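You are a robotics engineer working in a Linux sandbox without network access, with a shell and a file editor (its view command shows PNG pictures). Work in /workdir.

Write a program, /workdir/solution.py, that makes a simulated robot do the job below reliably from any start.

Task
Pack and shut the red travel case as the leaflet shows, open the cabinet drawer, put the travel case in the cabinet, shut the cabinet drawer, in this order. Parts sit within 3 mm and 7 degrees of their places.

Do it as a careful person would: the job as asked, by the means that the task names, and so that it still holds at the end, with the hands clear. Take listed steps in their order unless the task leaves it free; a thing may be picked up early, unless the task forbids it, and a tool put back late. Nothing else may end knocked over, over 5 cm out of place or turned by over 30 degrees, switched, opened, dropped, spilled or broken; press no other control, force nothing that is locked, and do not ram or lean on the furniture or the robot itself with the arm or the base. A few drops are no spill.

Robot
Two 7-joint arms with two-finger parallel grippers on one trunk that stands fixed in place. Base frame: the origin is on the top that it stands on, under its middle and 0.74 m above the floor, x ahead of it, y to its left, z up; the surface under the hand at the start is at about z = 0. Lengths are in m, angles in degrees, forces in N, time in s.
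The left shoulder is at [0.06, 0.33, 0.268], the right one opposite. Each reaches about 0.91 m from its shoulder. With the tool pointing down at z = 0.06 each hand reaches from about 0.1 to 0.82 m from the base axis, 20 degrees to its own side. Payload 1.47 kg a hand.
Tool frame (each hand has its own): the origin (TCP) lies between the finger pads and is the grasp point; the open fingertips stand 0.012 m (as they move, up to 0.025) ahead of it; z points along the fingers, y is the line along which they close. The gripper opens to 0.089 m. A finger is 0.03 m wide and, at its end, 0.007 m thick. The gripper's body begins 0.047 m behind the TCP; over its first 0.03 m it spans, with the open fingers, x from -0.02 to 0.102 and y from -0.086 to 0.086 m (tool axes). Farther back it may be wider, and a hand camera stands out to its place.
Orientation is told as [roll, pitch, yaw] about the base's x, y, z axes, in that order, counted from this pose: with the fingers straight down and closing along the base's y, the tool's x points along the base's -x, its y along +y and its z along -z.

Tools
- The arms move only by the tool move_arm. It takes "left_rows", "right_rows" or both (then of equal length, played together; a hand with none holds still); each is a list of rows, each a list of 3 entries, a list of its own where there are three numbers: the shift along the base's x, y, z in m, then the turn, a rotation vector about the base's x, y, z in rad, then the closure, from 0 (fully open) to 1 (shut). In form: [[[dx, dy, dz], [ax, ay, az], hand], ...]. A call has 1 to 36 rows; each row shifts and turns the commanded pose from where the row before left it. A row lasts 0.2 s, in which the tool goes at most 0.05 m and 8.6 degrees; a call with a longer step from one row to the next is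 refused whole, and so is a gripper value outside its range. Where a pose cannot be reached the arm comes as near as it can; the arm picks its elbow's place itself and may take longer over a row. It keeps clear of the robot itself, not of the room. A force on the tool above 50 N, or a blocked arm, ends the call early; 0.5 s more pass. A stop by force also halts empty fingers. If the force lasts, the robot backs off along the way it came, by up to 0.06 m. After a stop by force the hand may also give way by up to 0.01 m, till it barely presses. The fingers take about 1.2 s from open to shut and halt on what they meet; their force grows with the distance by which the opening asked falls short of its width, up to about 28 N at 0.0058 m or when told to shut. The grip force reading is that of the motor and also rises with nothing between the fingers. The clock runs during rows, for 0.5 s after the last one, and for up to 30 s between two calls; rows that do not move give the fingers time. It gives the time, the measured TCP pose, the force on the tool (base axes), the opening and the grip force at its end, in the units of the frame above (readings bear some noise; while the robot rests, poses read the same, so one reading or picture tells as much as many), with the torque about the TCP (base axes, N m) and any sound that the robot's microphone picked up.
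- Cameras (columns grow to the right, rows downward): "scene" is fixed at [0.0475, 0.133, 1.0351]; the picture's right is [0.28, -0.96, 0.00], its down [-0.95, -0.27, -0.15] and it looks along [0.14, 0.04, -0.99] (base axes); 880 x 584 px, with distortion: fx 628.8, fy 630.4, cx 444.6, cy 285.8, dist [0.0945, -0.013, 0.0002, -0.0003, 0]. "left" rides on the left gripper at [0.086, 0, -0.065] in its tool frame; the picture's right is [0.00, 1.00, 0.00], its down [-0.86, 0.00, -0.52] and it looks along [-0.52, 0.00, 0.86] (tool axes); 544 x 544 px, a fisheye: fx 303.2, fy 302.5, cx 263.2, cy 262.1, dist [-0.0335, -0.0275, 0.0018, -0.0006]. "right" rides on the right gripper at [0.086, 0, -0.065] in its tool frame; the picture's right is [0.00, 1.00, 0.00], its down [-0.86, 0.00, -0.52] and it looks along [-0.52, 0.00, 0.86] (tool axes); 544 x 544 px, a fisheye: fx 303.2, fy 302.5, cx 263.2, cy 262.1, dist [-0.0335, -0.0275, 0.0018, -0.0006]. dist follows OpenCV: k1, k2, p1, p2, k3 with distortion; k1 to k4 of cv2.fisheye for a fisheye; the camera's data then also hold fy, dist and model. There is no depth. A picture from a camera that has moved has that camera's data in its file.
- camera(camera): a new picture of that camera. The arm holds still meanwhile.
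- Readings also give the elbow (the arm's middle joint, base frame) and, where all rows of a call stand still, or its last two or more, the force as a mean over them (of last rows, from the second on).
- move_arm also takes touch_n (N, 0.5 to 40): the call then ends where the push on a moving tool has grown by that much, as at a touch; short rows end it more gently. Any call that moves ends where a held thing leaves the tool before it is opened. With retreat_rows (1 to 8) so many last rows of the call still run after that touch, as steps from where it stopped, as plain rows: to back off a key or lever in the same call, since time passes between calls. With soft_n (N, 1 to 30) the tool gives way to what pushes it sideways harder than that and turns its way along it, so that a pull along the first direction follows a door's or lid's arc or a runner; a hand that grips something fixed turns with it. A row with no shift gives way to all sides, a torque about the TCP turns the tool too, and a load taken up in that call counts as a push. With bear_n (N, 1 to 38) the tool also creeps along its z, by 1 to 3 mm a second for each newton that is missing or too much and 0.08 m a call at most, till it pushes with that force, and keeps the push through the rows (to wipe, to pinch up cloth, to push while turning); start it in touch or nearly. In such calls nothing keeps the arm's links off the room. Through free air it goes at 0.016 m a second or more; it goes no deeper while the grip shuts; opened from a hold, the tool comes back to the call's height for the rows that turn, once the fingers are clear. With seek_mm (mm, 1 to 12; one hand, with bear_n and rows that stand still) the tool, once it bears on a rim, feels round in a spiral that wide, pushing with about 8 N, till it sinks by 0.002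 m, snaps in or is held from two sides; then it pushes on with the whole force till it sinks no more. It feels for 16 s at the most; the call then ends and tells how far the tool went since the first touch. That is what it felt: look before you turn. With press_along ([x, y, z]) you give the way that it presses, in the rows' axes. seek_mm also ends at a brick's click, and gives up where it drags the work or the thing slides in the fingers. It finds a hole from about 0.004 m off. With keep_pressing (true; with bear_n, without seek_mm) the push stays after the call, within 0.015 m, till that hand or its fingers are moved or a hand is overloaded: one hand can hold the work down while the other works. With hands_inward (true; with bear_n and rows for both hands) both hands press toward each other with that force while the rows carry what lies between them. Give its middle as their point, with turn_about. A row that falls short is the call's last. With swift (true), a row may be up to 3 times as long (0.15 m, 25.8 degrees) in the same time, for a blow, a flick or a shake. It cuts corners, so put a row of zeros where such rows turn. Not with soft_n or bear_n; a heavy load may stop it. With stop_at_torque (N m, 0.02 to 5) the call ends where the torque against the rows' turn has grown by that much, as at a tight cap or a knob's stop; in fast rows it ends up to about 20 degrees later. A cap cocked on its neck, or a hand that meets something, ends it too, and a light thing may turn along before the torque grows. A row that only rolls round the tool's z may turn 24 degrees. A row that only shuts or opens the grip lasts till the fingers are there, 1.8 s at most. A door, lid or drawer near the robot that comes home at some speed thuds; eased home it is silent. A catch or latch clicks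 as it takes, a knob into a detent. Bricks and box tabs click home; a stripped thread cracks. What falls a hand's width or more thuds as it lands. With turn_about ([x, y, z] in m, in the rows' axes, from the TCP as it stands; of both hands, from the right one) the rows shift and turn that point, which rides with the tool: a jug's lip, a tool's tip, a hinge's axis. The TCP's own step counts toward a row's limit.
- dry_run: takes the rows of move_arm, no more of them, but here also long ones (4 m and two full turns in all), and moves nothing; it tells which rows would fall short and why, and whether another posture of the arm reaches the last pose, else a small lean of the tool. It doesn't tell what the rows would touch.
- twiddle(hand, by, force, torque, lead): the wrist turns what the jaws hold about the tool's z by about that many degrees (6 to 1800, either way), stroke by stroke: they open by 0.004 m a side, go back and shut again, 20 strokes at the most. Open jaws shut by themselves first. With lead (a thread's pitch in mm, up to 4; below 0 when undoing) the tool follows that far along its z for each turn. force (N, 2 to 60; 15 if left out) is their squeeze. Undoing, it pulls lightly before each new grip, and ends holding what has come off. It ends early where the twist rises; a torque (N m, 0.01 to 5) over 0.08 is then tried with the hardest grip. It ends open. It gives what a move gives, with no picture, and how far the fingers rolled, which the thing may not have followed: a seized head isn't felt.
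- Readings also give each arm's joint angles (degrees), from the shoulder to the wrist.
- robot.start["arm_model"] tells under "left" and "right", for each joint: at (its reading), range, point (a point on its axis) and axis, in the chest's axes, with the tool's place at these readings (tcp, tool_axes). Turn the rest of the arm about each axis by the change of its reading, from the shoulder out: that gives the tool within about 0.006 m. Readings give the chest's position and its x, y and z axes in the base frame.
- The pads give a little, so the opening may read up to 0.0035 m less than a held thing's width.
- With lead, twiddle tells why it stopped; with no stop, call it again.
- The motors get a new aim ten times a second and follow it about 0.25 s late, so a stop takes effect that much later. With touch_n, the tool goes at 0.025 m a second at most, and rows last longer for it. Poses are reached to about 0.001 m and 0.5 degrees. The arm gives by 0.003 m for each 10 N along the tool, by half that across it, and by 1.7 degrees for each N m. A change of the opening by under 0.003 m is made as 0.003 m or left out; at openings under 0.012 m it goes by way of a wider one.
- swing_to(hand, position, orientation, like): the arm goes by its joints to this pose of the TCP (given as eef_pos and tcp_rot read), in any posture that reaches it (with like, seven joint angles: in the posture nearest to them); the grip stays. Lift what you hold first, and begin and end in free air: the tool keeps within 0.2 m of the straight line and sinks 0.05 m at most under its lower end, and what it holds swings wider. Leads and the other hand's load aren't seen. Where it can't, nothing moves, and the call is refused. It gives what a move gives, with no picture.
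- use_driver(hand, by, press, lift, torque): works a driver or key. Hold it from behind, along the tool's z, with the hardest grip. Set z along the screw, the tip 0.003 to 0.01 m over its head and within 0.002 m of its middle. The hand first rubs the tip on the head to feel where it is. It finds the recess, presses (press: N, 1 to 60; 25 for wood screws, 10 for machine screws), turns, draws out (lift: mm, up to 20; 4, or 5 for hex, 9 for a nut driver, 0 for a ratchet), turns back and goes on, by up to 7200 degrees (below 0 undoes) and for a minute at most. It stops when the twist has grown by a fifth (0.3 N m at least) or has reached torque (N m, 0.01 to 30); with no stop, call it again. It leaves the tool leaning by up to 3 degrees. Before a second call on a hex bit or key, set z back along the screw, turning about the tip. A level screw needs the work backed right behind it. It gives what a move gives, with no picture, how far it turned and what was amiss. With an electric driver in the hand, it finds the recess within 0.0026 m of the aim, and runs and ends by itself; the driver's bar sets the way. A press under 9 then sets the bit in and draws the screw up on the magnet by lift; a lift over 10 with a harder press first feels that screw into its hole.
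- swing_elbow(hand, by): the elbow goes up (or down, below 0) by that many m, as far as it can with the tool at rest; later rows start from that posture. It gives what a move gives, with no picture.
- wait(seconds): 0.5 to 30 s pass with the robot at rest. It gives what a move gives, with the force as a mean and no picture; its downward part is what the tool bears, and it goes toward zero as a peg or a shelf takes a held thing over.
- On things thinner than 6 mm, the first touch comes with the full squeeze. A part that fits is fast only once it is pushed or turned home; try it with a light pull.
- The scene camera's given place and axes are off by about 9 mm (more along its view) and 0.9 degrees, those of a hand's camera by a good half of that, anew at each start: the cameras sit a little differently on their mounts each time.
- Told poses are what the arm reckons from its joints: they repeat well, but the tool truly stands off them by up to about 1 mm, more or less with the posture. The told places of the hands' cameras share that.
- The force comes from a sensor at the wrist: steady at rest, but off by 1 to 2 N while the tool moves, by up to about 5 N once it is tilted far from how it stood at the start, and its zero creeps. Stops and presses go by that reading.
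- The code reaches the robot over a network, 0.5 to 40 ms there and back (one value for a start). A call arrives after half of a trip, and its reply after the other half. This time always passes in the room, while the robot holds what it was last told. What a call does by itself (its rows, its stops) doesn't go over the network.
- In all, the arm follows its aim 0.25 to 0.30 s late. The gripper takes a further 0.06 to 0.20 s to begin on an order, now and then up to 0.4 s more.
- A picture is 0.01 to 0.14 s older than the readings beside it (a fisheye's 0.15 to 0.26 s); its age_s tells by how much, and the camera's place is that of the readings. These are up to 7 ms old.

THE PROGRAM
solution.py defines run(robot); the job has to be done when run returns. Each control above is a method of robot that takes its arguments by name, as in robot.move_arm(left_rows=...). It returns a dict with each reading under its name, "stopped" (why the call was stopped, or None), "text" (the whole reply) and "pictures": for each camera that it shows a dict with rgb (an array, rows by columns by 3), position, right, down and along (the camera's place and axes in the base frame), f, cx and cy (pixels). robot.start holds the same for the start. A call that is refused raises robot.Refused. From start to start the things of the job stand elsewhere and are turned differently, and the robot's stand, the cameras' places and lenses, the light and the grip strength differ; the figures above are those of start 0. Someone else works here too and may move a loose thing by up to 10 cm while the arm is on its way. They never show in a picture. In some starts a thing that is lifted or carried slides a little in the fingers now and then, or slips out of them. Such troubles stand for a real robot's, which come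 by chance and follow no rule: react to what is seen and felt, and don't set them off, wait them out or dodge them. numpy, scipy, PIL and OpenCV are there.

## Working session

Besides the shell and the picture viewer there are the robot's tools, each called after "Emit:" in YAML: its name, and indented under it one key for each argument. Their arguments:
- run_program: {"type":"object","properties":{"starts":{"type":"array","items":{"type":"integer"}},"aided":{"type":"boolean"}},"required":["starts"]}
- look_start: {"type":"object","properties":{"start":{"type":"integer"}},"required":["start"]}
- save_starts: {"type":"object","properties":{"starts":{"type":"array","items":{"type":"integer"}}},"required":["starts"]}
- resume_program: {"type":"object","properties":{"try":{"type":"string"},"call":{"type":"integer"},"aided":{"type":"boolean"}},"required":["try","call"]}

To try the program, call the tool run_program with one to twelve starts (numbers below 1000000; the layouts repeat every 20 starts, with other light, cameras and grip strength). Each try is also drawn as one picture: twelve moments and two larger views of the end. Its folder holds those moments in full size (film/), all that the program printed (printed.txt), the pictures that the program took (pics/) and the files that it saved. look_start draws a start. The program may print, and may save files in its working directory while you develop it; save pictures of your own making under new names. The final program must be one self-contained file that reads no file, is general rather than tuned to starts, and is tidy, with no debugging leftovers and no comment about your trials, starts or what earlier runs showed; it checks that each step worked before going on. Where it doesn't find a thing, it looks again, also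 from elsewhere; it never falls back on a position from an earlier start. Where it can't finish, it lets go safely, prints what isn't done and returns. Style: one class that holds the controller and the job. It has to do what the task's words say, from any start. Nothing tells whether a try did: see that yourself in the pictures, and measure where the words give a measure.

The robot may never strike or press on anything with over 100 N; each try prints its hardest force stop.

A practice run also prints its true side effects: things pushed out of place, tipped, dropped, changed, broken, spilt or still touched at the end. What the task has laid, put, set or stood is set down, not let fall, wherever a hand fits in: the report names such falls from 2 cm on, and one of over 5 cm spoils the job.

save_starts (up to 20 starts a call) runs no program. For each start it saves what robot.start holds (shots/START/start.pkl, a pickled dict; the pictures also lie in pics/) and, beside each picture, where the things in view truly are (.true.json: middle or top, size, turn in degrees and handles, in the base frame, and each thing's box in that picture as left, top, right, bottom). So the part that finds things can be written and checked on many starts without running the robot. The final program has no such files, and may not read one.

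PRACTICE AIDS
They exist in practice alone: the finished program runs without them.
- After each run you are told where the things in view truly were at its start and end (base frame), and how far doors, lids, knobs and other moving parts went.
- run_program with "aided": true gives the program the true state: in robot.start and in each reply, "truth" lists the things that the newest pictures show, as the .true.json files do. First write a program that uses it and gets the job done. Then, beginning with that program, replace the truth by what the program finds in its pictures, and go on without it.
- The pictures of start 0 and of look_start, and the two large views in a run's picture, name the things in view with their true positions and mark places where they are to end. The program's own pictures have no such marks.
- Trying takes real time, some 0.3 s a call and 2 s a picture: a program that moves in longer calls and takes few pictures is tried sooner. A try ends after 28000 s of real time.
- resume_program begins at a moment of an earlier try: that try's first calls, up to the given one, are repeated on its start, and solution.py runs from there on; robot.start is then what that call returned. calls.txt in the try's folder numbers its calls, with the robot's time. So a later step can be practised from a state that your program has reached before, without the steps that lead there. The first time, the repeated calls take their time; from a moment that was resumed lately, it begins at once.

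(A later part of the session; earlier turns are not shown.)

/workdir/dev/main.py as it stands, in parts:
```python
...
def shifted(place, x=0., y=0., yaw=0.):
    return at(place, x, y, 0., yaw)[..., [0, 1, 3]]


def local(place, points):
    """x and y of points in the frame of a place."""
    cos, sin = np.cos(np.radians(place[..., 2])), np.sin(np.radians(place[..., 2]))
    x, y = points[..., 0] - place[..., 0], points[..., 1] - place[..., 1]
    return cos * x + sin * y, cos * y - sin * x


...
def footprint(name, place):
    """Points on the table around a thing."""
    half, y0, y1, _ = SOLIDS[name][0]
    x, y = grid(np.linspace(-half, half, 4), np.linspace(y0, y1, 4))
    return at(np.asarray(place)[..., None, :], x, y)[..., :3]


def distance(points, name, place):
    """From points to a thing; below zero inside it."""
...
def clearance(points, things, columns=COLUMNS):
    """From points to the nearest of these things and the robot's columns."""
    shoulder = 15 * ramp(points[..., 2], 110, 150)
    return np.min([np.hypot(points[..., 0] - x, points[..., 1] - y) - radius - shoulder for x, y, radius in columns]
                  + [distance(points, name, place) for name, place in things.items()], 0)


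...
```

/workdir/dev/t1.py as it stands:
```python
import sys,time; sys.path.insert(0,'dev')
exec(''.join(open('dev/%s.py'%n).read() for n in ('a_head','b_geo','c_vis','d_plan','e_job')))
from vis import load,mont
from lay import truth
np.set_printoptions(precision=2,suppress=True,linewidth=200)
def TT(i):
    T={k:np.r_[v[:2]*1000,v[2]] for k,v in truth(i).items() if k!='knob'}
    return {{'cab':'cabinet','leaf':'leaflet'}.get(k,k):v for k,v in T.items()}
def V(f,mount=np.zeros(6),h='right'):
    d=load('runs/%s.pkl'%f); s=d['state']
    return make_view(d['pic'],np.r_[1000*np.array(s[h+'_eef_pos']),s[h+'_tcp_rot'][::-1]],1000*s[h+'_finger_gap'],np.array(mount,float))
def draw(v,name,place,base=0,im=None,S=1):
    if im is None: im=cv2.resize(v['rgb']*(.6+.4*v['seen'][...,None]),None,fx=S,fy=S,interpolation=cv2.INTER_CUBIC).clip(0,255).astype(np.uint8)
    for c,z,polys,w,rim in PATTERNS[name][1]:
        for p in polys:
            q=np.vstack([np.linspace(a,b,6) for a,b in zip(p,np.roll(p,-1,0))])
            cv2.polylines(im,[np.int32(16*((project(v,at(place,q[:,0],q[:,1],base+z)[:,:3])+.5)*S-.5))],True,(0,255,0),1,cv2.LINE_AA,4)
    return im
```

```bash
cd /workdir && cat dev/shim.py; cat dev/lg.sh; cat dev/rs.py; cat dev/sub.py; cat dev/mk.sh; ls runs | tail -20
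```

```text
import pickle, time as _time, traceback
np.set_printoptions(precision=1, suppress=True, linewidth=200)
_match, _solve, _fit = match, solve, fit
def match(views, name, centre, reach, spread, base=0.):
    r = _match(views, name, centre, reach, spread, base)
    print('    match', name, r[0], 'd', np.r_[local(np.asarray(centre), r[0]), r[0][2] - centre[2]], '%.2f' % r[1])
    if 'n' in views[-1]:
        with open('marks.txt', 'a') as f: f.write(repr((views[-1]['n'], name, r[0].tolist(), float(base), float(r[1]), views[-1]['mount'].tolist())) + '\n')
    return r
def solve(views, *a):
    r = _solve(views, *a)
    if len(views) > 1: print('    solve', r[0], r[1].round(2).tolist(), '%.2f' % r[2])
    return r
def fit(view, name, place, freedom=0):
    r = _fit(view, name, place, freedom)
    print('    fit', name, r and (r[0], len(r[1][0])))
    return r
class Counting:
    def __init__(s, r): s.r = r; s.n = 0; s.start = s.last = r.start; s.Refused = r.Refused
    def __getattr__(s, k):
        def f(**a):
            s.n += 1
            try: r = getattr(s.r, k)(**a)
            except s.Refused as e: print('    REFUSED', k, str(e)[:200]); raise
            if k == 'dry_run' and 'short' in r['text']: print('    DRY', r['text'].replace('\n', ' ')[:700])
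            if k == 'swing_to': print('    swing', a['hand'], np.int32(s.last[a['hand'] + '_joint angles']), np.int32(r[a['hand'] + '_joint angles']), r['stopped'] or '')
            if 'left_joint angles' in r: s.last = r
            return r
        return f
RESUME = None
class Dbg(Job):
    n = first = 0
    def truth(self, reply):
        t = reply.get('truth')
        if t:
            moved = []
            for x in (t['things'] if isinstance(t, dict) else t):
                o = self.T.get(x['name']); self.T[x['name']] = x
                if o and 'centre' in x and 'elastic' not in x['name'] and 'lid' not in x['name']:
                    d = 1000 * (np.array(x['centre']) - o['centre']); a = wrap(x.get('yaw', 0) - o.get('yaw', 0))
                    if np.linalg.norm(d) > 3 or abs(a) > 3: moved.append('%s %s %d' % (x['name'].split()[-1][:4] + x['name'][0], np.int32(d.round()), a))
            if moved: print('    MOVED', '; '.join(moved))
    def picture(self, hand):
        self.readings = self.robot.wait(seconds=.6)
        reply = self.robot.camera(camera=hand); self.truth(reply)
        p = reply['pictures'][hand]; Dbg.n += 1
        v = make_view(p, self.pose(hand), self.gap(hand), self.mount[hand]); v['n'] = Dbg.n
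        pickle.dump(({k: x for k, x in p.items() if k != 'rgb'}, cv2.imencode('.jpg', p['rgb'], [1, 97, cv2.IMWRITE_JPEG_SAMPLING_FACTOR, cv2.IMWRITE_JPEG_SAMPLING_FACTOR_444])[1], self.pose(hand), self.gap(hand), self.mount[hand], dict(self.things), dict(self.T)), open('v%03d.pkl' % Dbg.n, 'wb'))
        print('  pic', Dbg.n, hand, self.pose(hand), 'j', np.int32(self.readings[hand + '_joint angles']), 't=%.0f' % self.readings['time'])
        return v
    def move(self, hand, poses, pace=45., touch=None):
        r = super().move(hand, poses, pace, touch)
        snd = [l for l in self.readings['text'].split('\n') if 'sound' in l or 'thud' in l or 'click' in l]
        if touch or snd or False:
            c = self.things.get('case', self.things.get('shut case')); p = self.pose(hand)
            print('    touch', hand, r, p, 'off', p[:3] - np.atleast_2d(poses)[-1][:3], 'F', np.array(self.readings[hand + '_ft_force']), 'gap %.1f' % self.gap(hand), snd or '', str(self.readings['stopped'])[:60] if r and VERB else '')
        return r
    def lie_of(self, view, tool):
        T = {k: v for k, v in self.T.items()}
        t = [v for k, v in T.items() if k.endswith(tool.name)]; c = T.get('travel case')
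        if t and c:
            g = lambda v: np.r_[1000 * np.array(v['centre'][:2]), v['yaw']]
            try: h = shifted(g(c), 0, 29.3); print('    true lie', np.r_[local(h, g(t[0])), wrap(g(t[0])[2] - h[2])])
            except Exception as e: print('    ', t, e)
        return super().lie_of(view, tool)
    def reaches(self, hand, poses):
        r = super().reaches(hand, poses)
        if not r: print('    dry run fails', hand, poses[0], poses[-1])
        return r
    def fingers(self, hand, gap):
        was = self.opening[hand]; r = super().fingers(hand, gap)
        if gap == 0 and was != 0: print('    closed', hand, self.pose(hand), 'gap %.1f' % r, 'grip', self.readings[hand + '_grasp_force'], 'F', np.array(self.readings[hand + '_ft_force']))
        return r
    def run(self):
        self.T = {}; self.robot = Counting(self.robot)
        if RESUME:
            self.robot.n, self.first, state = RESUME; self.__dict__.update(pickle.loads(state))
        for name in SHOW:
            def wrapped(*a, _f=getattr(self, name), _n=name):
                r = _f(*a); print('  ' + _n, getattr(a[-1], 'name', '') if a else '', r); return r
            setattr(self, name, wrapped)
        super().run()
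    def steps(self):
        def wrap_step(index, name, step):
            def f():
                state = {k: v for k, v in self.__dict__.items() if k not in ['robot', 'readings', 'T', 'first'] + SHOW}
                with open('states.txt', 'a') as o: o.write(repr((self.robot.n, index, pickle.dumps(state))) + '\n')
                print('==', index, name, 'call', self.robot.n, 't=%.0f' % self.readings['time'], 'real %.0f' % (_time.time() - T0)); step()
                if name.startswith('feel'): print('  level', self.level)
            return name, f
        return [wrap_step(i, *s) for i, s in enumerate(super().steps())][self.first:STOP]
SHOW = ['drag', 'plan_table', 'tip_in_hand', 'lie_of', 'sight_case', 'make_room_for_lid', 'press_lid', 'stroke']
def run(robot):
    global T0; T0 = _time.time()
    import sys, io
    log = open('log.txt', 'w'); out = sys.stdout
    class Tee:
        line = ''
        def write(s, t):
            log.write(t); log.flush(); s.line += t
            if s.line.endswith('\n'):
                if not s.line.startswith((' ', '==')): out.write(s.line)
                s.line = ''
        def flush(s): pass
    sys.stdout = Tee()
    try: Dbg(robot).run()
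    finally: sys.stdout = out
#!/bin/sh
# lg.sh RUN[_START] [pattern] [width]: compact log
case $1 in *_*) d=/workdir/runs/$(printf %03d ${1%_*})_start${1#*_};; *) d=$(ls -d /workdir/runs/$(printf %03d $1)_*);; esac
grep -E "${2:-.}" $d/log.txt | sed -e 's/stopped in row.*//' -e 's/  */ /g' -e 's/\[ /[/g' -e 's/ \]/]/g' -e 's/touch //' -e 's/ right/ R/; s/ left/ L/; s/False/-/; s/True/HIT/' | cut -c1-${3:-130}
# rs.py RUN STEP [STOP] [nth]: build solution.py to resume RUN at the start of STEP; prints try name and call
import sys,glob,os
a=sys.argv[1].split('_'); run=glob.glob('/workdir/runs/%03d_start%s'%(int(a[0]),a[1] if len(a)>1 else '*'))[0]
st=[eval(l) for l in open(run+'/states.txt')]; st=[s for s in st if s[1]==int(sys.argv[2])][int(sys.argv[4]) if len(sys.argv)>4 else 0]
open('/tmp/res.py','w').write('RESUME = %r\n'%(st,)+(open('/workdir/dev/extra.py').read() if os.path.exists('/workdir/dev/extra.py') else ''))
os.system('/workdir/dev/mk.sh %s /tmp/res.py'%(sys.argv[3] if len(sys.argv)>3 else 99)); print(os.path.basename(run),st[0])
def sub(f,a,b,n=1):
    f='/workdir/dev/'+{'a':'a_head','b':'b_geo','c':'c_vis','d':'d_plan','e':'e_job'}.get(f,f)+'.py'
    s=open(f).read(); assert a in s,(f,a); assert n==0 or s.count(a)==1,('many',f,a); open(f,'w').write(s.replace(a,b))
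def between(f,a,b,new):
    f='/workdir/dev/'+{'a':'a_head','b':'b_geo','c':'c_vis','d':'d_plan','e':'e_job'}.get(f,f)+'.py'
    s=open(f).read(); i=s.index(a); j=s.index(b,i+1) if b else len(s); open(f,'w').write(s[:i]+new+s[j:])
#!/bin/sh
# mk.sh final | mk.sh [STOP] [extra.py]
cd /workdir; cat dev/a_head.py dev/b_geo.py dev/c_vis.py dev/d_plan.py dev/e_job.py > dev/main.py
if [ "$1" = final ]; then cp dev/main.py solution.py; else (cat dev/main.py dev/shim.py; echo "STOP = ${1:-99}; VERB = True"; [ -n "$2" ] && cat $2) > solution.py; fi
python -c "import ast;ast.parse(open('solution.py').read())"
038_start0
039_start0
040_start0
041_start1
041_start2
041_start3
041_start4
041_start5
041_start6
042_start6
043_start6
044_start6
045_start6
046_start6
047_start10
047_start11
047_start12
047_start7
047_start8
047_start9
```

```bash
cd /workdir && dev/lg.sh 47_7 '' 170 | awk '/== 12|clear the drawer/{p=1} p' | head -120
```

```text
== 12 clear the drawer's way call 636 t=987 real 612
 pic 62 L [252.3 207.3 246. -117.8 18. -0.1] j [3 -59 34 152 11 80 83] t=1003
 match cabinet [356.7 284.8 -73.] d [0. -6. 0.] 0.88
 fit cabinet (array([359. , 285.3, -72.3]), 44)
 match drawer [251.4 254.2 -72.3] d [-3. 54. 0.] 0.07
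 match knob [253.7 253.3 -72.3] d [-1.5 10. 0.] 0.36
== 13 open the drawer call 643 t=1003 real 621
 pic 63 L [249.7 205. 245.7 -117.8 18. -0.1] j [3 -59 34 152 11 80 84] t=1007
 match cabinet [356.5 286.6 -72.3] d [-2. -2. 0.] 0.86
 fit cabinet (array([358.5, 286.7, -72.2]), 46)
 match drawer [250.5 255.3 -72.2] d [-3. 53.5 0.] 0.07
 match knob [254.3 253.3 -72.2] d [-0. 10.5 0.] 0.36
 L - [246.3 246.5 55.7 18.2 -9.7 20.1] off [0.8 0.3 0.6] F [0.3 0.4 0.7] gap 44.8 
 closed L [246.4 246.3 55.7 17.9 -9.7 20.] gap 22.0 grip 28.0 F [0. 0.4 1.2]
 L HIT [149.9 215.1 55.6 17.6 -9.8 20.2] off [26.2 8. 0.5] F [1.5 -0.3 0.6] gap 22.0 
 stroke L
 MOVED drawc [-96 -31 0] 0
 pic 64 L [263.2 278.1 246. 37.9 18.1 0.] j [60 -62 -41 148 -18 91 -102] t=1036
 match cabinet [354.7 285.5 -72.2] d [0. -4. 0.] 0.58
 fit cabinet (array([354.9, 285.2, -72.3]), 28)
 match drawer [177.2 225.4 -72.3] d [3. -21.5 0.] 0.86
 R - [201.7 162.9 88.6 107.6 0.4 0.4] off [-0.1 -0. -0.4] F [0.4 0.4 0.1] gap 30.0 
 closed R [202.8 163.1 88.8 107.7 0.3 0.2] gap 11.6 grip 27.6 F [2.4 1. 0.1]
 R HIT [201. 162.6 88.8 107.7 0.3 0.1] off [22.5 7.1 -0.2] F [-1.5 -2.2 1.9] gap 11.6 
 stroke R
 swing R [-40 -39 100 109 42 68 117] [86 11 -13 112 3 55 144] 
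 pic 65 R [188. 183. 245.5 -112.2 17.8 -0.2] j [79 -1 -2 121 -3 42 11] t=1074
 match cabinet [353. 284.6 -72.3] d [0. -2. 0.] 0.90
 fit cabinet (array([352.8, 284.7, -72.5]), 38)
 match drawer [173.1 231.1 -72.5] d [-3. -21.5 0.] 0.80
 R - [200.1 163.6 88.7 107.5 0. 0.1] off [0.8 0.8 -0.3] F [0.4 0.2 0.1] gap 30.4 
 closed R [201.8 164.1 88.8 107.6 -0.1 -0.1] gap 11.6 grip 27.6 F [3.1 2. 0.3]
 R HIT [197.1 161.6 88.8 107.4 -0.1 -0.3] off [19.2 5.6 -0.2] F [-1.4 -4.1 2.5] gap 11.6 
 stroke R
 pic 66 R [186.7 183.5 245.5 -112.6 18.2 0.3] j [78 -1 -1 121 -5 42 13] t=1096
 match cabinet [353.4 282.8 -72.5] d [2. -0. 0.] 0.90
 fit cabinet (array([353. , 283. , -72.5]), 38)
 match drawer [173.3 229.5 -72.5] d [-3. -21.5 0.] 0.79
 R - [200.1 161.9 89.3 107.6 0. -0.1] off [0.6 0.7 0.3] F [0.4 0.3 0.3] gap 30.4 
 closed R [201.9 162.1 89. 107.4 -0.1 -0.3] gap 11.6 grip 27.8 F [3. 1.8 0.1]
 R HIT [201.2 161.8 89.2 107.4 -0.2 -0.3] off [23.2 7.3 0.2] F [1.4 0.7 0.3] gap 11.6 
 stroke R
 pic 67 R [187.1 180.6 245.1 -112.7 18.2 0.3] j [78 -1 -1 122 -5 41 13] t=1118
 match cabinet [353. 283. -72.5] d [0. 0. 0.] 0.89
 fit cabinet (array([352.8, 282.6, -72.7]), 37)
 match drawer [172.9 229.7 -72.7] d [-3. -21.5 0.] 0.80
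 R - [199.3 161.4 88.1 107.3 0.1 0.3] off [0.4 0.1 -0.9] F [0. 0.3 0.5] gap 30.4 
 closed R [200.3 162.4 88.2 107.3 0. 0.1] gap 11.6 grip 27.8 F [2.5 2.2 0.3]
 R HIT [200.3 162.1 88.2 107.2 0. -0.3] off [22.9 7.4 -0.8] F [2.6 1.6 0.1] gap 11.6 
 stroke R
open the drawer: the drawer does not go all the way
== 13 open the drawer call 709 t=1132 real 690
 swing L [-9 -19 -48 133 -16 61 13] [-56 -12 -5 133 -1 59 0] 
 pic 68 L [182. 184.3 245.6 -117.7 17.8 0.1] j [10 -70 38 153 18 91 88] t=1152
 match cabinet [353.4 280.7 -72.7] d [2. 0. 0.] 0.85
 fit cabinet (array([354.5, 281.7, -72.8]), 38)
 match drawer [175. 229.2 -72.8] d [-3. -21. 0.] 0.86
 swing R [36 -81 -45 127 -52 117 58] [-23 -37 -28 133 -17 80 18] 
 R - [200.9 160.8 89. 107.2 0.1 -0.2] off [-0. -0. 0.] F [0.4 -0.1 0.4] gap 30.0 
 closed R [201.6 160.9 89. 107.2 0.1 -0.3] gap 11.6 grip 27.7 F [1.9 1. 0.5]
 R HIT [200.8 160.7 88.9 107.1 0.1 -0.4] off [23.8 7.3 -0.1] F [1.1 0.1 0.7] gap 11.6 
 stroke R
 swing R [-40 -32 104 111 35 64 122] [83 11 -9 113 2 55 145] 
 DRY R hand would fall short: row 15, 16, 17, 18, 19, 20, 21 (row 15: the arm would meet the other arm; short by 0.001 m and 7.0 degrees; another posture of the arm reach
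 dry run fails R [200.3 161.3 213.6 107. -0.2 -0.3] [187.2 180.5 245.6 247.1 18. 0.]
 DRY R hand would fall short: row 15, 16, 17, 18, 19, 20, 21, 22 (row 15: the arm would meet the other arm; short by 0.001 m and 4.0 degrees; another posture of the arm r
 dry run fails R [200.3 161.3 213.6 107. -0.2 -0.3] [187.2 180.5 245.6 247.1 18. 0.]
 DRY R hand would fall short: row 15, 16, 17, 18, 19, 20, 21, 22 (row 15: the arm would meet the other arm; short by 0.001 m and 5.0 degrees; another posture of the arm r
 dry run fails R [200.3 161.3 213.6 107. -0.2 -0.3] [187.2 180.5 245.6 247.1 18. 0.]
 pic 69 R [187.1 180.2 245.8 -112.9 18.1 -0.1] j [76 -1 0 122 -4 42 12] t=1191
 match cabinet [352.6 281.1 -72.8] d [0. -2. 0.] 0.88
 fit cabinet (array([352.8, 281.5, -72.8]), 38)
 match drawer [172.8 228.9 -72.8] d [-3. -21.5 0.] 0.81
 DRY R hand would fall short: row 6, 7, 8, 9, 10, 11, 12, 13, 14, 15, 16, 17, 18, 19 (row 6: the arm would meet the other arm; short by 0.001 m and 4.0 degrees; another p
 dry run fails R [187.2 180.5 245.6 -112.9 18. 0.] [171.4 152.1 169. 107.2 0. 0.]
 DRY R hand would fall short: row 5, 6, 7, 8, 9, 10, 11, 12, 13, 14, 15, 16, 17, 18, 19, 20, 21, 22, 23, 24, 25, 26, 27, 28, 29, 30, 31, 32, 33, 34, 35, 36 (row 5: the ar
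 dry run fails R [187.2 180.5 260.6 -112.9 18. 0.] [171.4 152.1 169. 107.2 0. 0.]
 DRY R hand would fall short: row 5, 6, 7, 8, 9, 10, 11, 12, 13, 14, 15, 16, 17, 18, 19, 20, 21, 22, 23, 24, 25, 26, 27, 28, 29, 30, 31, 32, 33, 34, 35, 36 (row 5: the ar
 dry run fails R [187.2 180.5 280.6 -112.9 18. 0.] [171.4 152.1 169. 107.2 0. 0.]
 R - [197.8 160.8 88.1 107.3 0.3 -0.1] off [-0.9 0.3 -0.9] F [0.6 0.3 0.3] gap 30.4 
 closed R [201.1 160.8 88.7 107.1 -0.1 0.1] gap 11.6 grip 28.2 F [4. 2.1 0.4]
 R HIT [200.4 160.4 88.7 107. -0.2 -0.2] off [23.2 6.5 -0.3] F [1.7 1.2 0.5] gap 11.6 
 stroke R
 DRY R hand would fall short: row 14, 15, 16, 17, 18, 19, 20, 21 (row 14: the arm would meet the other arm; short by 0.001 m and 4.0 degrees; another posture of the arm r
 dry run fails R [200.3 160.2 213.7 107. -0.2 -0.2] [186.3 180.6 245.6 247. 18. 0.]
 DRY R hand would fall short: row 15, 16, 17, 18, 19, 20, 21, 22 (row 15: the arm would meet the other arm; short by 0.001 m and 7.0 degrees; another posture of the arm r
 dry run fails R [200.3 160.2 213.7 107. -0.2 -0.2] [186.3 180.6 245.6 247. 18. 0.]
 DRY R hand would fall short: row 15, 16, 17, 18, 19, 20, 21, 22 (row 15: the arm would meet the other arm; short by 0.001 m and 7.0 degrees; another posture of the arm r
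 dry run fails R [200.3 160.2 213.7 107. -0.2 -0.2] [186.3 180.6 245.6 247. 18. 0.]
 DRY R hand would fall short: row 19, 20, 21, 22, 23, 24, 25 (row 19: the arm would meet the other arm; short by 0.001 m and 5.0 degrees; another posture of the arm reach
 dry run fails R [200.3 160.2 213.7 107. -0.2 -0.2] [186.3 180.6 245.6 247. 18. 0.]
 pic 70 R [186.3 181.8 245.6 -112.6 18.1 0.4] j [69 -1 7 121 -4 42 12] t=1213
 match cabinet [352.8 281.5 -72.8] d [0. 0. 0.] 0.88
 fit cabinet (array([352.7, 281.2, -72.9]), 39)
 match drawer [172.6 229.1 -72.9] d [-3. -21.5 0.] 0.80
 DRY R hand would fall short: row 5, 6, 7, 8, 9, 10, 11, 12, 13, 14, 15, 16, 17, 18, 19, 20, 21, 22, 23, 24, 25, 26, 27, 28, 29, 30, 31, 32, 33, 34, 35, 36 (row 5: the ar
 dry run fails R [186.3 180.6 245.6 -113. 18. 0.] [171.1 152.2 169. 107.1 0. 0.]
 DRY R hand would fall short: row 5, 6, 7, 8, 9, 10, 11, 12, 13, 14, 15, 16, 17, 18, 19, 20, 21, 22, 23, 24, 25, 26, 27, 28, 29, 30, 31, 32, 33, 34, 35, 36 (row 5: the ar
 dry run fails R [186.3 180.6 260.6 -113. 18. 0.] [171.1 152.2 169. 107.1 0. 0.]
 DRY R hand would fall short: row 5, 6, 7, 8, 9, 10, 11, 12, 13, 14, 15, 16, 17, 18, 19, 20, 21, 22, 23, 24, 25, 26, 27, 28, 29, 30, 31, 32, 33, 34, 35, 36 (row 5: the ar
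 dry run fails R [186.3 180.6 280.6 -113. 18. 0.] [171.1 152.2 169. 107.1 0. 0.]
 R - [198.1 160.7 88.7 107.5 0.2 0.1] off [-0.2 0.1 -0.3] F [0.3 0.3 0.5] gap 30.0 
 closed R [200.8 161.3 89. 107.1 0.1 -0.1] gap 11.6 grip 28.2 F [4.2 2.1 0.2]
 R HIT [200. 161. 88.8 106.9 0.1 0.] off [23.2 7. -0.2] F [0.6 -1.9 1.3] gap 11.6 
 stroke R
 DRY R hand would fall short: row 14, 15, 16, 17, 18, 19, 20, 21 (row 14: the arm would meet the other arm; short by 0.001 m and 4.0 degrees; another posture of the arm r
 dry run fails R [200. 161.1 213.8 106.9 0.1 0.] [186.1 180.7 245.6 246.9 18. 0.]
 DRY R hand would fall short: row 15, 16, 17, 18, 19, 20, 21, 22 (row 15: the arm would meet the other arm; short by 0.001 m and 7.0 degrees; another posture of the arm r
 dry run fails R [200. 161.1 213.8 106.9 0.1 0.] [186.1 180.7 245.6 246.9 18. 0.]
 DRY R hand would fall short: row 15, 16, 17, 18, 19, 20, 21, 22 (row 15: the arm would meet the other arm; short by 0.001 m and 7.0 degrees; another posture of the arm r
 dry run fails R [200. 161.1 213.8 106.9 0.1 0.] [186.1 180.7 245.6 246.9 18. 0.]
 DRY R hand would fall short: row 19 (row 19: the arm would meet the other arm; short by 0.001 m and 4.0 degrees; another posture of the arm reaches the last pose)
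 dry run fails R [200. 161.1 213.8 106.9 0.1 0.] [186.1 180.7 245.6 246.9 18. 0.]
 pic 71 R [185.8 180.3 245.8 -112.5 18. 0.3] j [65 -1 11 122 -4 42 12] t=1234
 match cabinet [353.3 279.3 -72.9] d [2. 0. 0.] 0.89
 fit cabinet (array([352.6, 279.9, -73.2]), 39)
 match drawer [172.3 228.6 -73.2] d [-3. -21.5 0.] 0.80
 DRY R hand would fall short: row 6, 7, 8, 9, 10, 11, 12, 13, 14, 15, 16, 17, 18, 19, 20, 21, 22, 23, 24, 25, 26, 27, 28, 29, 30, 31, 32, 33, 34, 35, 36 (row 6: the arm w
 dry run fails R [186.1 180.7 245.6 -113.1 18. 0.] [169.4 151.5 169. 106.8 0. 0.]
 DRY R hand would fall short: row 5, 6, 7, 8, 9, 10, 11, 12, 13, 14, 15, 16, 17, 18, 19, 20, 21, 22, 23, 24, 25, 26, 27, 28, 29, 30, 31, 32, 33, 34, 35, 36 (row 5: the ar
```

```bash
cd /workdir && ls runs/047_start7 runs/047_start7/film | head -120 | tr '\n' ' '; python dev/sh.py 47_7 64 65 S=544; cat dev/lay.py | head -30; cat dev/t6.py
```

```text
runs/047_start7: calls.txt film film.png log.txt marks.txt pics printed.txt solution.py states.txt v001.pkl v002.pkl v003.pkl v004.pkl v005.pkl v006.pkl v007.pkl v008.pkl v009.pkl v010.pkl v011.pkl v012.pkl v013.pkl v014.pkl v015.pkl v016.pkl v017.pkl v018.pkl v019.pkl v020.pkl v021.pkl v022.pkl v023.pkl v024.pkl v025.pkl v026.pkl v027.pkl v028.pkl v029.pkl v030.pkl v031.pkl v032.pkl v033.pkl v034.pkl v035.pkl v036.pkl v037.pkl v038.pkl v039.pkl v040.pkl v041.pkl v042.pkl v043.pkl v044.pkl v045.pkl v046.pkl v047.pkl v048.pkl v049.pkl v050.pkl v051.pkl v052.pkl v053.pkl v054.pkl v055.pkl v056.pkl v057.pkl v058.pkl v059.pkl v060.pkl v061.pkl v062.pkl v063.pkl v064.pkl v065.pkl v066.pkl v067.pkl v068.pkl v069.pkl v070.pkl v071.pkl v072.pkl v073.pkl v074.pkl v075.pkl v076.pkl v077.pkl v078.pkl v079.pkl v080.pkl v081.pkl v082.pkl  runs/047_start7/film: 00_0s.png 01_57s.png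 02_94s.png 03_161s.png 04_249s.png 05_385s.png 06_528s.png 07_727s.png 08_895s.png 09_1108s.png 10_1300s.png 11_1565s.png import json,pickle,numpy as np
def truth(i):
    T={}
    for c in ['scene','left','right']:
        for t in json.load(open(f'/workdir/shots/{i}/pics/000_{c}.true.json'))['things']: T[t['name']]=t
    R=lambda a: np.array([[np.cos(np.radians(a)),-np.sin(np.radians(a))],[np.sin(np.radians(a)),np.cos(np.radians(a))]])
    o={}
    c=T['travel case']; o['case']=np.r_[c['centre'][:2]+R(c['yaw'])@[0,.0293],c['yaw']]
    c=T['pocket nail file']; o['rest']=np.r_[c['centre'][:2]+R(c['yaw'])@[0,.016],c['yaw']]
    d=T['cabinet drawer']; ax=np.array(d['axis'][:2]); ax/=np.linalg.norm(ax)
    if 'one drawer cabinet' in T: c=T['one drawer cabinet']; o['cab']=np.r_[c['centre'][:2],c['yaw']]
    else: o['cab']=np.r_[np.array(d['handles'][0][:2])-ax*.111,np.degrees(np.arctan2(ax[1],ax[0]))%360-270]
    o['knob']=np.array(d['handles'][0])
    if 'manicure leaflet' in T: c=T['manicure leaflet']; o['leaf']=np.r_[c['centre'][:2],c['yaw']]
    return o
if __name__=='__main__':
    import cv2,sys
    sys.path.insert(0,'dev'); from vis import mont
    ims=[]
    for i in range(20):
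        o=truth(i); im=np.full((270,350,3),255,np.uint8); S=330
        px=lambda P: np.int32(np.c_[180-np.atleast_2d(P)[:,1]*S,250-np.atleast_2d(P)[:,0]*S])
        def box(p,x0,x1,y0,y1,col,f=True):
            a=np.radians(p[2]); R=np.array([[np.cos(a),-np.sin(a)],[np.sin(a),np.cos(a)]])
            q=px(np.array([[x0,y0],[x1,y0],[x1,y1],[x0,y1]])@R.T+p[:2])
            cv2.fillPoly(im,[q],col) if f else cv2.polylines(im,[q],True,col)
        for v in np.arange(-.5,.8,.1): cv2.line(im,tuple(px([v,-1])[0]),tuple(px([v,1])[0]),(225,225,225)); cv2.line(im,tuple(px([-1,v])[0]),tuple(px([1,v])[0]),(225,225,225))
        box(o['case'],-.07,.07,-.057,.057,(200,0,0)); box(o['case'],-.027,-.017,-.057,.057,(0,0,0))
        box(o['rest'],-.04,.04,-.1,.1,(90,50,30)); box(o['cab'],-.129,.129,-.0935,.0935,(220,120,30)); box(o['cab'],-.12,.12,-.0935-.135,0,(220,120,30),False)
        if 'leaf' in o: box(o['leaf'],-.21,.21,-.0965,.0965,(160,160,160))
exec(open('dev/t1.py').read())
for i in (range(20) if len(sys.argv)<2 else map(int,sys.argv[1:])):
    T=TT(i); T['drawer']=T['cabinet']; j=Job.__new__(Job); j.things=T
    t=time.time(); case,rest=j.plan_table(); T['case'],T['rest']=case,rest; cab=T['cabinet']
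    o=j.obstacles('case'); lim=drawer_limit(cab)
    s='%2d case %s rest %s pack %d lid L%d R%d lim %d'%(i,np.int32(case).tolist(),np.int32(rest).tolist(),packing_room(case,o),lid_room('left',case,o),lid_room('right',case,o),lim)
    o=j.obstacles('case','drawer')
    for out,goal in ((0,lim),(lim,0)):
        s+=' |'
        for _ in range(3):
            st=drawer_strokes(cab,out,goal,o)
            if not st: s+=' STUCK'; break
            h,p,g,w,out=st[0]; s+=' %s%s%d(%d,%d)'%(h[0],'k' if w>20 else 'p',out,p[0,4],p[0,5])
            if abs(out-goal)<1: break
    b=berth_in_drawer(cab,lim); o=j.obstacles('case','drawer','cabinet')
    print(s,'| put',[int(body_room(h,b,23.5,o)) for h in SIDE],'%.0fs'%(time.time()-t))Traceback (most recent call last):
  File "/workdir/dev/sh.py", line 13, in <module>
    v=LV(run,n); im=cv2.resize(v['rgb'],None,fx=S,fy=S,interpolation=cv2.INTER_CUBIC)
                    ~~~~~~~~~~^^^^^^^^^^^^^^^^^^^^^^^^^^^^^^^^^^^^^^^^^^^^^^^^^^^^^^^
cv2.error: OpenCV(4.12.0) /io/opencv/modules/core/src/alloc.cpp:73: error: (-4:Insufficient memory) Failed to allocate 262734348288 bytes in function 'OutOfMemoryError'
```

View /workdir/v/a.png

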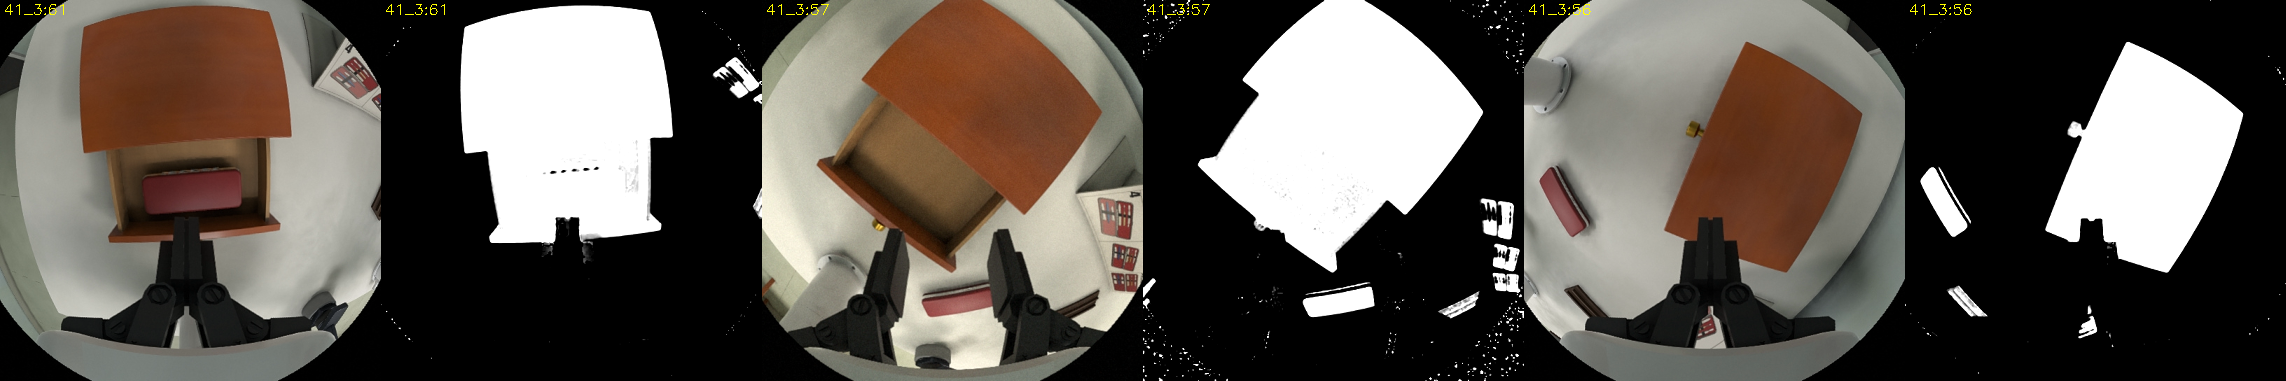

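```bash
cd /workdir && python dev/sh.py 47_7 64 65 68 S=1 raw=1
```

```text
(no output)
```

View /workdir/v/a.png

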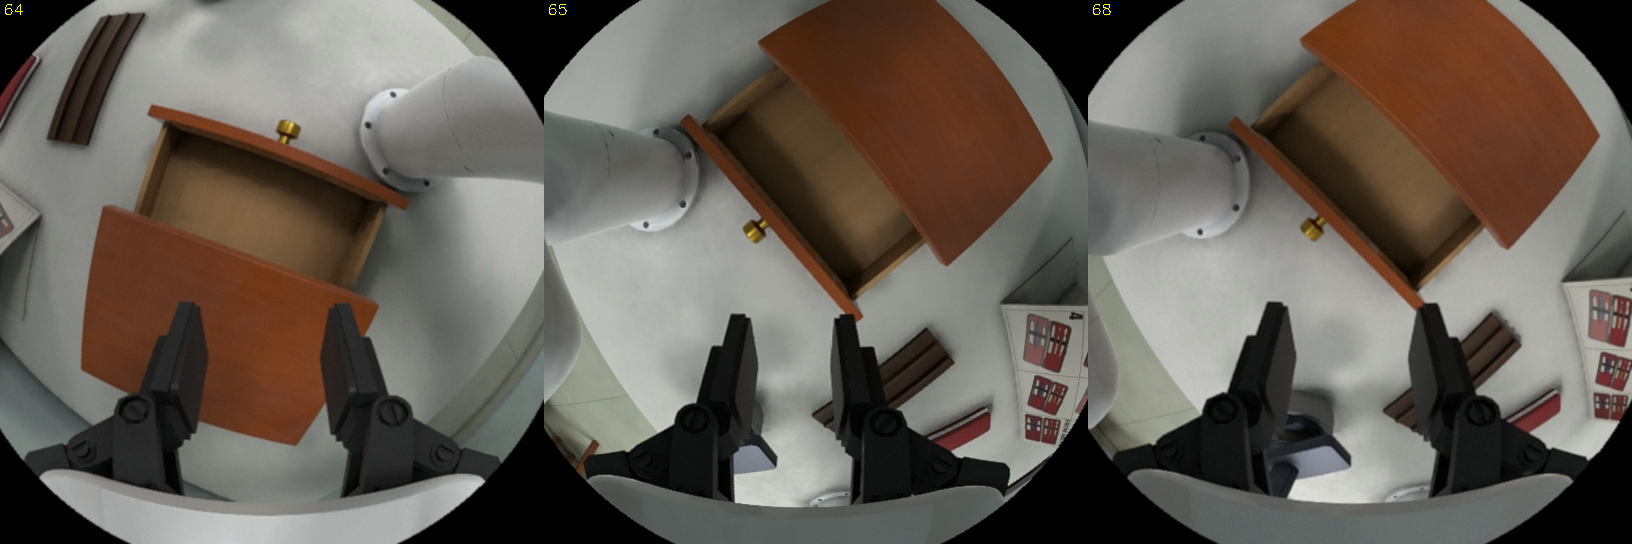

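```bash
cd /workdir && cat dev/t1.py; cat > /tmp/q.py <<'E'
exec(open('/workdir/dev/t1.py').read())
for i in range(20):
    T=TT(i); cab=T['cabinet']
    stops=np.arange(0,200)
    lim=[]
    for x,y,r in [(60,330,67),(60,-330,67),(10,0,55)]:
        d=distance(np.array([x,y,0]),'drawer',shifted(cab,0,-stops))-r
        lim.append(int(stops[d>0].max(initial=0)) if (d<=0).any() and 0 else int(np.argmax(d<=0)) if (d<=0).any() else 200)
    back=[int(clearance(footprint('cabinet',shifted(cab,0,b)),{k:T[k] for k in ('leaflet','rest','case')}).min()) for b in (0,25,45)]
    print(i,np.int32(cab),lim,'col in cab frame',np.int32(local(cab,np.array([60,330.]))),back)
E
python /tmp/q.py
```

```text
import sys,time; sys.path.insert(0,'dev')
exec(''.join(open('dev/%s.py'%n).read() for n in ('a_head','b_geo','c_vis','d_plan','e_job')))
from vis import load,mont
from lay import truth
np.set_printoptions(precision=2,suppress=True,linewidth=200)
def TT(i):
    T={k:np.r_[v[:2]*1000,v[2]] for k,v in truth(i).items() if k!='knob'}
    return {{'cab':'cabinet','leaf':'leaflet'}.get(k,k):v for k,v in T.items()}
def V(f,mount=np.zeros(6),h='right'):
    d=load('runs/%s.pkl'%f); s=d['state']
    return make_view(d['pic'],np.r_[1000*np.array(s[h+'_eef_pos']),s[h+'_tcp_rot'][::-1]],1000*s[h+'_finger_gap'],np.array(mount,float))
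def draw(v,name,place,base=0,im=None,S=1):
    if im is None: im=cv2.resize(v['rgb']*(.6+.4*v['seen'][...,None]),None,fx=S,fy=S,interpolation=cv2.INTER_CUBIC).clip(0,255).astype(np.uint8)
    for c,z,polys,w,rim in PATTERNS[name][1]:
        for p in polys:
            q=np.vstack([np.linspace(a,b,6) for a,b in zip(p,np.roll(p,-1,0))])
            cv2.polylines(im,[np.int32(16*((project(v,at(place,q[:,0],q[:,1],base+z)[:,:3])+.5)*S-.5))],True,(0,255,0),1,cv2.LINE_AA,4)
    return im
0 [ 394  429 -108] [200, 200, 200] col in cab frame [ 197 -287] [41, 32, 26]
1 [356 257 -81] [125, 200, 200] col in cab frame [-118 -280] [75, 70, 72]
2 [ 396  309 -115] [158, 200, 200] col in cab frame [ 122 -313] [78, 67, 59]
3 [499 383 -83] [200, 200, 200] col in cab frame [   4 -442] [94, 91, 95]
4 [ 463  321 -120] [200, 200, 200] col in cab frame [ 193 -353] [61, 46, 34]Traceback (most recent call last):
  File "/tmp/q.py", line 9, in <module>
    back=[int(clearance(footprint('cabinet',shifted(cab,0,b)),{k:T[k] for k in ('leaflet','rest','case')}).min()) for b in (0,25,45)]
                                                                 ~^^^
KeyError: 'leaflet'
```

```bash
cd /workdir && sed -i "s/for k in ('leaflet','rest','case')}/for k in ('leaflet','rest','case') if k in T}/" /tmp/q.py && python /tmp/q.py; cat runs/047_start7/printed.txt | tail -30 | cut -c1-400
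```

```text
0 [ 394  429 -108] [200, 200, 200] col in cab frame [ 197 -287] [41, 32, 26]
1 [356 257 -81] [125, 200, 200] col in cab frame [-118 -280] [75, 70, 72]
2 [ 396  309 -115] [158, 200, 200] col in cab frame [ 122 -313] [78, 67, 59]
3 [499 383 -83] [200, 200, 200] col in cab frame [   4 -442] [94, 91, 95]
4 [ 463  321 -120] [200, 200, 200] col in cab frame [ 193 -353] [61, 46, 34]
5 [454 260 -93] [200, 200, 200] col in cab frame [ -49 -397] [108, 109, 111]
6 [ 391  230 -124] [175, 200, 200] col in cab frame [ 102 -330] [53, 40, 30]
7 [358 287 -72] [116, 200, 200] col in cab frame [-132 -270] [114, 130, 144]
8 [ 429  356 -102] [200, 200, 200] col in cab frame [ 102 -355] [74, 65, 57]
9 [401 209 -84] [181, 200, 200] col in cab frame [-155 -326] [72, 73, 71]
10 [407 232 -90] [191, 200, 200] col in cab frame [ -98 -347] [97, 94, 94]
11 [411 256 -73] [184, 200, 200] col in cab frame [-173 -314] [65, 85, 102]
12 [ 452  225 -119] [200, 200, 200] col in cab frame [  98 -393] [42, 22, 7]
13 [416 288 -80] [188, 200, 200] col in cab frame [-103 -343] [67, 66, 62]
14 [439 273 -94] [200, 200, 200] col in cab frame [ -30 -382] [152, 151, 153]
15 [439 287 -65] [200, 200, 200] col in cab frame [-199 -325] [85, 80, 90]
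16 [346 285 -71] [102, 200, 200] col in cab frame [-135 -255] [59, 73, 71]
17 [454  82 -90] [200, 200, 200] col in cab frame [-248 -394] [15, -6, -24]
18 [358 199 -97] [156, 200, 200] col in cab frame [ -93 -311] [52, 52, 52]
19 [465 197 -93] [200, 200, 200] col in cab frame [-111 -411] [34, 27, 22]
open the drawer: the drawer does not go all the way
open the drawer: the drawer does not go all the way
open the drawer: the drawer does not go all the way
open the drawer: the drawer does not go all the way
Not done: open the drawer, put the case in the drawer, shut the drawer, tidy up
```

Emit:
save_starts:
  starts: [36,56,76,96,116,136,156,176]

```text
shots/36: start.pkl, pics/000_scene.true.json, pics/000_right.true.json, pics/000_left.true.json
shots/56: start.pkl, pics/000_scene.true.json, pics/000_right.true.json, pics/000_left.true.json
shots/76: start.pkl, pics/000_scene.true.json, pics/000_right.true.json, pics/000_left.true.json
shots/96: start.pkl, pics/000_scene.true.json, pics/000_right.true.json, pics/000_left.true.json
shots/116: start.pkl, pics/000_scene.true.json, pics/000_right.true.json, pics/000_left.true.json
shots/136: start.pkl, pics/000_scene.true.json, pics/000_right.true.json, pics/000_left.true.json
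shots/156: start.pkl, pics/000_scene.true.json, pics/000_right.true.json, pics/000_left.true.json
shots/176: start.pkl, pics/000_scene.true.json, pics/000_right.true.json, pics/000_left.true.json
```

```bash
cd /workdir && cat > /tmp/q.py <<'E'
exec(open('/workdir/dev/t1.py').read())
for i in [16,36,56,76,96,116,136,156,176]:
    T=TT(i); print(i,{k:v.round(1).tolist() for k,v in T.items()})
E
python /tmp/q.py
```

```text
16 {'case': [322.1, 6.4, -14.0], 'rest': [223.6, -222.5, -58.0], 'cabinet': [346.0, 285.0, -71.0], 'leaflet': [583.0, -108.0, -88.0]}
36 {'case': [322.1, 6.4, -14.0], 'rest': [223.6, -222.5, -58.0], 'cabinet': [346.0, 285.0, -71.0], 'leaflet': [583.0, -108.0, -88.0]}
56 {'case': [322.1, 6.4, -14.0], 'rest': [223.6, -222.5, -58.0], 'cabinet': [346.0, 285.0, -71.0], 'leaflet': [583.0, -108.0, -88.0]}
76 {'case': [322.1, 6.4, -14.0], 'rest': [223.6, -222.5, -58.0], 'cabinet': [346.0, 285.0, -71.0], 'leaflet': [583.0, -108.0, -88.0]}
96 {'case': [322.1, 6.4, -14.0], 'rest': [223.6, -222.5, -58.0], 'cabinet': [346.0, 285.0, -71.0], 'leaflet': [583.0, -108.0, -88.0]}
116 {'case': [322.1, 6.4, -14.0], 'rest': [223.6, -222.5, -58.0], 'cabinet': [346.0, 285.0, -71.0], 'leaflet': [583.0, -108.0, -88.0]}
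136 {'case': [322.1, 6.4, -14.0], 'rest': [223.6, -222.5, -58.0], 'cabinet': [346.0, 285.0, -71.0], 'leaflet': [583.0, -108.0, -88.0]}
156 {'case': [322.1, 6.4, -14.0], 'rest': [223.6, -222.5, -58.0], 'cabinet': [346.0, 285.0, -71.0], 'leaflet': [583.0, -108.0, -88.0]}
176 {'case': [322.1, 6.4, -14.0], 'rest': [223.6, -222.5, -58.0], 'cabinet': [346.0, 285.0, -71.0], 'leaflet': [583.0, -108.0, -88.0]}
```

```bash
cd /workdir && grep -n -B6 -A14 "left the tool" runs/047_start12/log.txt | sed -e 's/  */ /g' | cut -c1-210; grep -n "left the tool" runs/*/log.txt | cut -c1-200
```

```text
45- pic 12 right [ 409.9 -173.7 81.2 -98.5 18.4 -0.2] j [ 85 -11 -68 153 14 24 -77] t=80
46- match case [ 419.2 -112.1 -121.6] d [-0. 0. 0.] 1.01
47- fit case (array([ 419.2, -112.1, -121.7]), 128)
48- swing right [ 77 -15 -60 152 7 27 -71] [ 31 -7 -12 151 29 30 -87] 
49- touch right False [ 416.5 -116.3 34.4 -121.6 -0.2 -0.1] off [-0.1 0.1 0.4] F [0.3 0.1 0.2] gap 25.7 
50- closed right [ 416.4 -116.3 34.7 -121.6 -0.2 -0.1] gap 6.8 grip 27.6 F [ 0.1 -0.3 0.8]
51:make room to work: the right arm stopped: stopped in row 6 (right hand): the held thing left the tool; the commanded pose is now the measured one
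52- touch right True [ 346.2 -122.9 37.8 -139.9 0. 0.3] off [ 0.1 0.3 10.8] F [0.4 0.1 0. ] gap 0.0 stopped in row 5 (right hand): the force on the tool changed
53-== 2 make room to work call 67 t=98 real 75
54- MOVED caset [-48 -5 0] -14
55- pic 13 right [ 323.9 -344.2 151.1 -120. 18. 0.1] j [ 15 -50 -34 168 -11 50 -62] t=102
56- match rest [ 354.4 -290.8 -82. ] d [0. 0. 0.] 0.75
57- plan_table (array([ 349.9, -120. , -139.9]), array([ 354.4, -290.8, -82. ]))
58- pic 14 right [ 360.9 -181.3 81.1 -80. 18.2 0. ] j [ 64 -15 -48 158 12 30 -93] t=110
59- match case [ 367.5 -122.1 -136.4] d [-12.1 13. 3.5] 0.92
60- fit case (array([ 366.6, -122.2, -136.4]), 110)
61- swing right [ 60 -19 -44 157 8 34 -89] [ 26 -14 -8 156 26 37 -102] 
62- touch right False [ 362.1 -126. 33.8 -136.4 -0.3 -0.1] off [-0.9 -0.3 -0.2] F [0.6 0.1 0.3] gap 26.0 
63- closed right [ 362.1 -126. 34.1 -136.4 -0.3 -0.1] gap 6.8 grip 28.1 F [ 0.3 -0.1 1.1]
64- touch right True [ 345.9 -123. 34. -139.9 -0.3 0. ] off [-0.2 0.2 2. ] F [0.7 0.3 0.4] gap 6.8 stopped in row 6 (right hand): the force on the tool changed
65- MOVED caset [-16 5 0] -4
--
299- pic 46 right [ 435.8 -300.6 89.3 -81.7 -0.4 0.1] j [ 49 -5 -45 146 -7 36 -88] t=657
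300- match tweezers [ 433.8 -278.4 -82. ] d [-1.2 0.4 0. ] 0.76
301- touch right False [ 437.3 -306.4 47.1 -81.8 -0.3 0.1] off [-0.4 -0.3 -0.1] F [ 0.7 0.2 -1. ] gap 22.0 
302- touch right True [ 437. -306.2 43.2 -81.7 -0.4 0.1] off [-0.7 -0.1 5. ] F [ 0.6 0.5 -0.8] gap 22.0 stopped in row 6 (right hand): the force on the tool changed
303- touch right False [ 437.1 -299.6 43.2 -82.2 0.3 -0.1] off [0.2 0.6 0.6] F [ 0.4 0.9 -0.5] gap 22.0 
304- closed right [ 437.6 -299.8 42.9 -82.2 0.3 0. ] gap 7.7 grip 28.1 F [1.3 0. 1.5]
305:pack the tweezers: the right arm stopped: stopped in row 7 (right hand): the held thing left the tool; the commanded pose is now the measured one
306- touch right True [ 374.8 -230.1 31.9 -107.5 0.5 -0.1] off [0.6 0. 4.9] F [ 0.3 0.2 -0.2] gap 0.0 stopped in row 10 (right hand): the force on the tool change
307-== 10 pack the tweezers call 462 t=673 real 394
308- MOVED twees [-39 54 -17] -119
309- pic 47 right [ 436.5 -301.6 89.7 -82. -0.2 0. ] j [ 54 -5 -50 146 -7 37 -87] t=678
310- match tweezers [ 425.2 -291.7 -67. ] d [10.8 -9.9 15. ] -0.56
311- swing right [ 53 -10 -49 145 -11 41 -84] [ 10 -6 -6 145 -1 40 -92] 
312- pic 48 right [ 341.8 -351.3 151. -101.8 17.9 -0.1] j [ 1 -33 -17 160 10 52 -98] t=684
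313- match rest [ 355.4 -290.6 -82. ] d [-0. 1. 0.] 0.95
314- pic 49 right [ 437.9 -301.1 90. -82. -0.2 -0.3] j [ 9 -3 -4 146 0 37 -93] t=688
315- match tweezers [ 426.2 -291.6 -67. ] d [10.8 -9.9 15. ] -0.54
316- pic 50 right [ 342.6 -351. 151. -101.8 17.9 -0.3] j [ 1 -32 -18 160 10 52 -98] t=692
317- match rest [ 354.4 -290.8 -82. ] d [ 0. -1. 0.] 0.95
318- pic 51 right [ 436.6 -301.2 89.8 -81.8 0.3 -0.3] j [ 9 -3 -5 146 0 37 -93] t=696
319- match tweezers [ 425.2 -291.7 -67. ] d [10.8 -9.9 15. ] -0.57
runs/041_start4/log.txt:253:pack the fingernail clipper: the right arm stopped: stopped in row 4 (right hand): the held thing left the tool; the commanded pose is now the measured one
runs/043_start6/log.txt:280:shut the case: the right arm stopped: stopped in row 1 (left hand): the held thing left the tool; the commanded pose is now the measured one
runs/047_start12/log.txt:51:make room to work: the right arm stopped: stopped in row 6 (right hand): the held thing left the tool; the commanded pose is now the measured one
runs/047_start12/log.txt:305:pack the tweezers: the right arm stopped: stopped in row 7 (right hand): the held thing left the tool; the commanded pose is now the measured one
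runs/047_start9/log.txt:44:make room to work: the right arm stopped: stopped in row 31 (right hand): the held thing left the tool; the commanded pose is now the measured one
```

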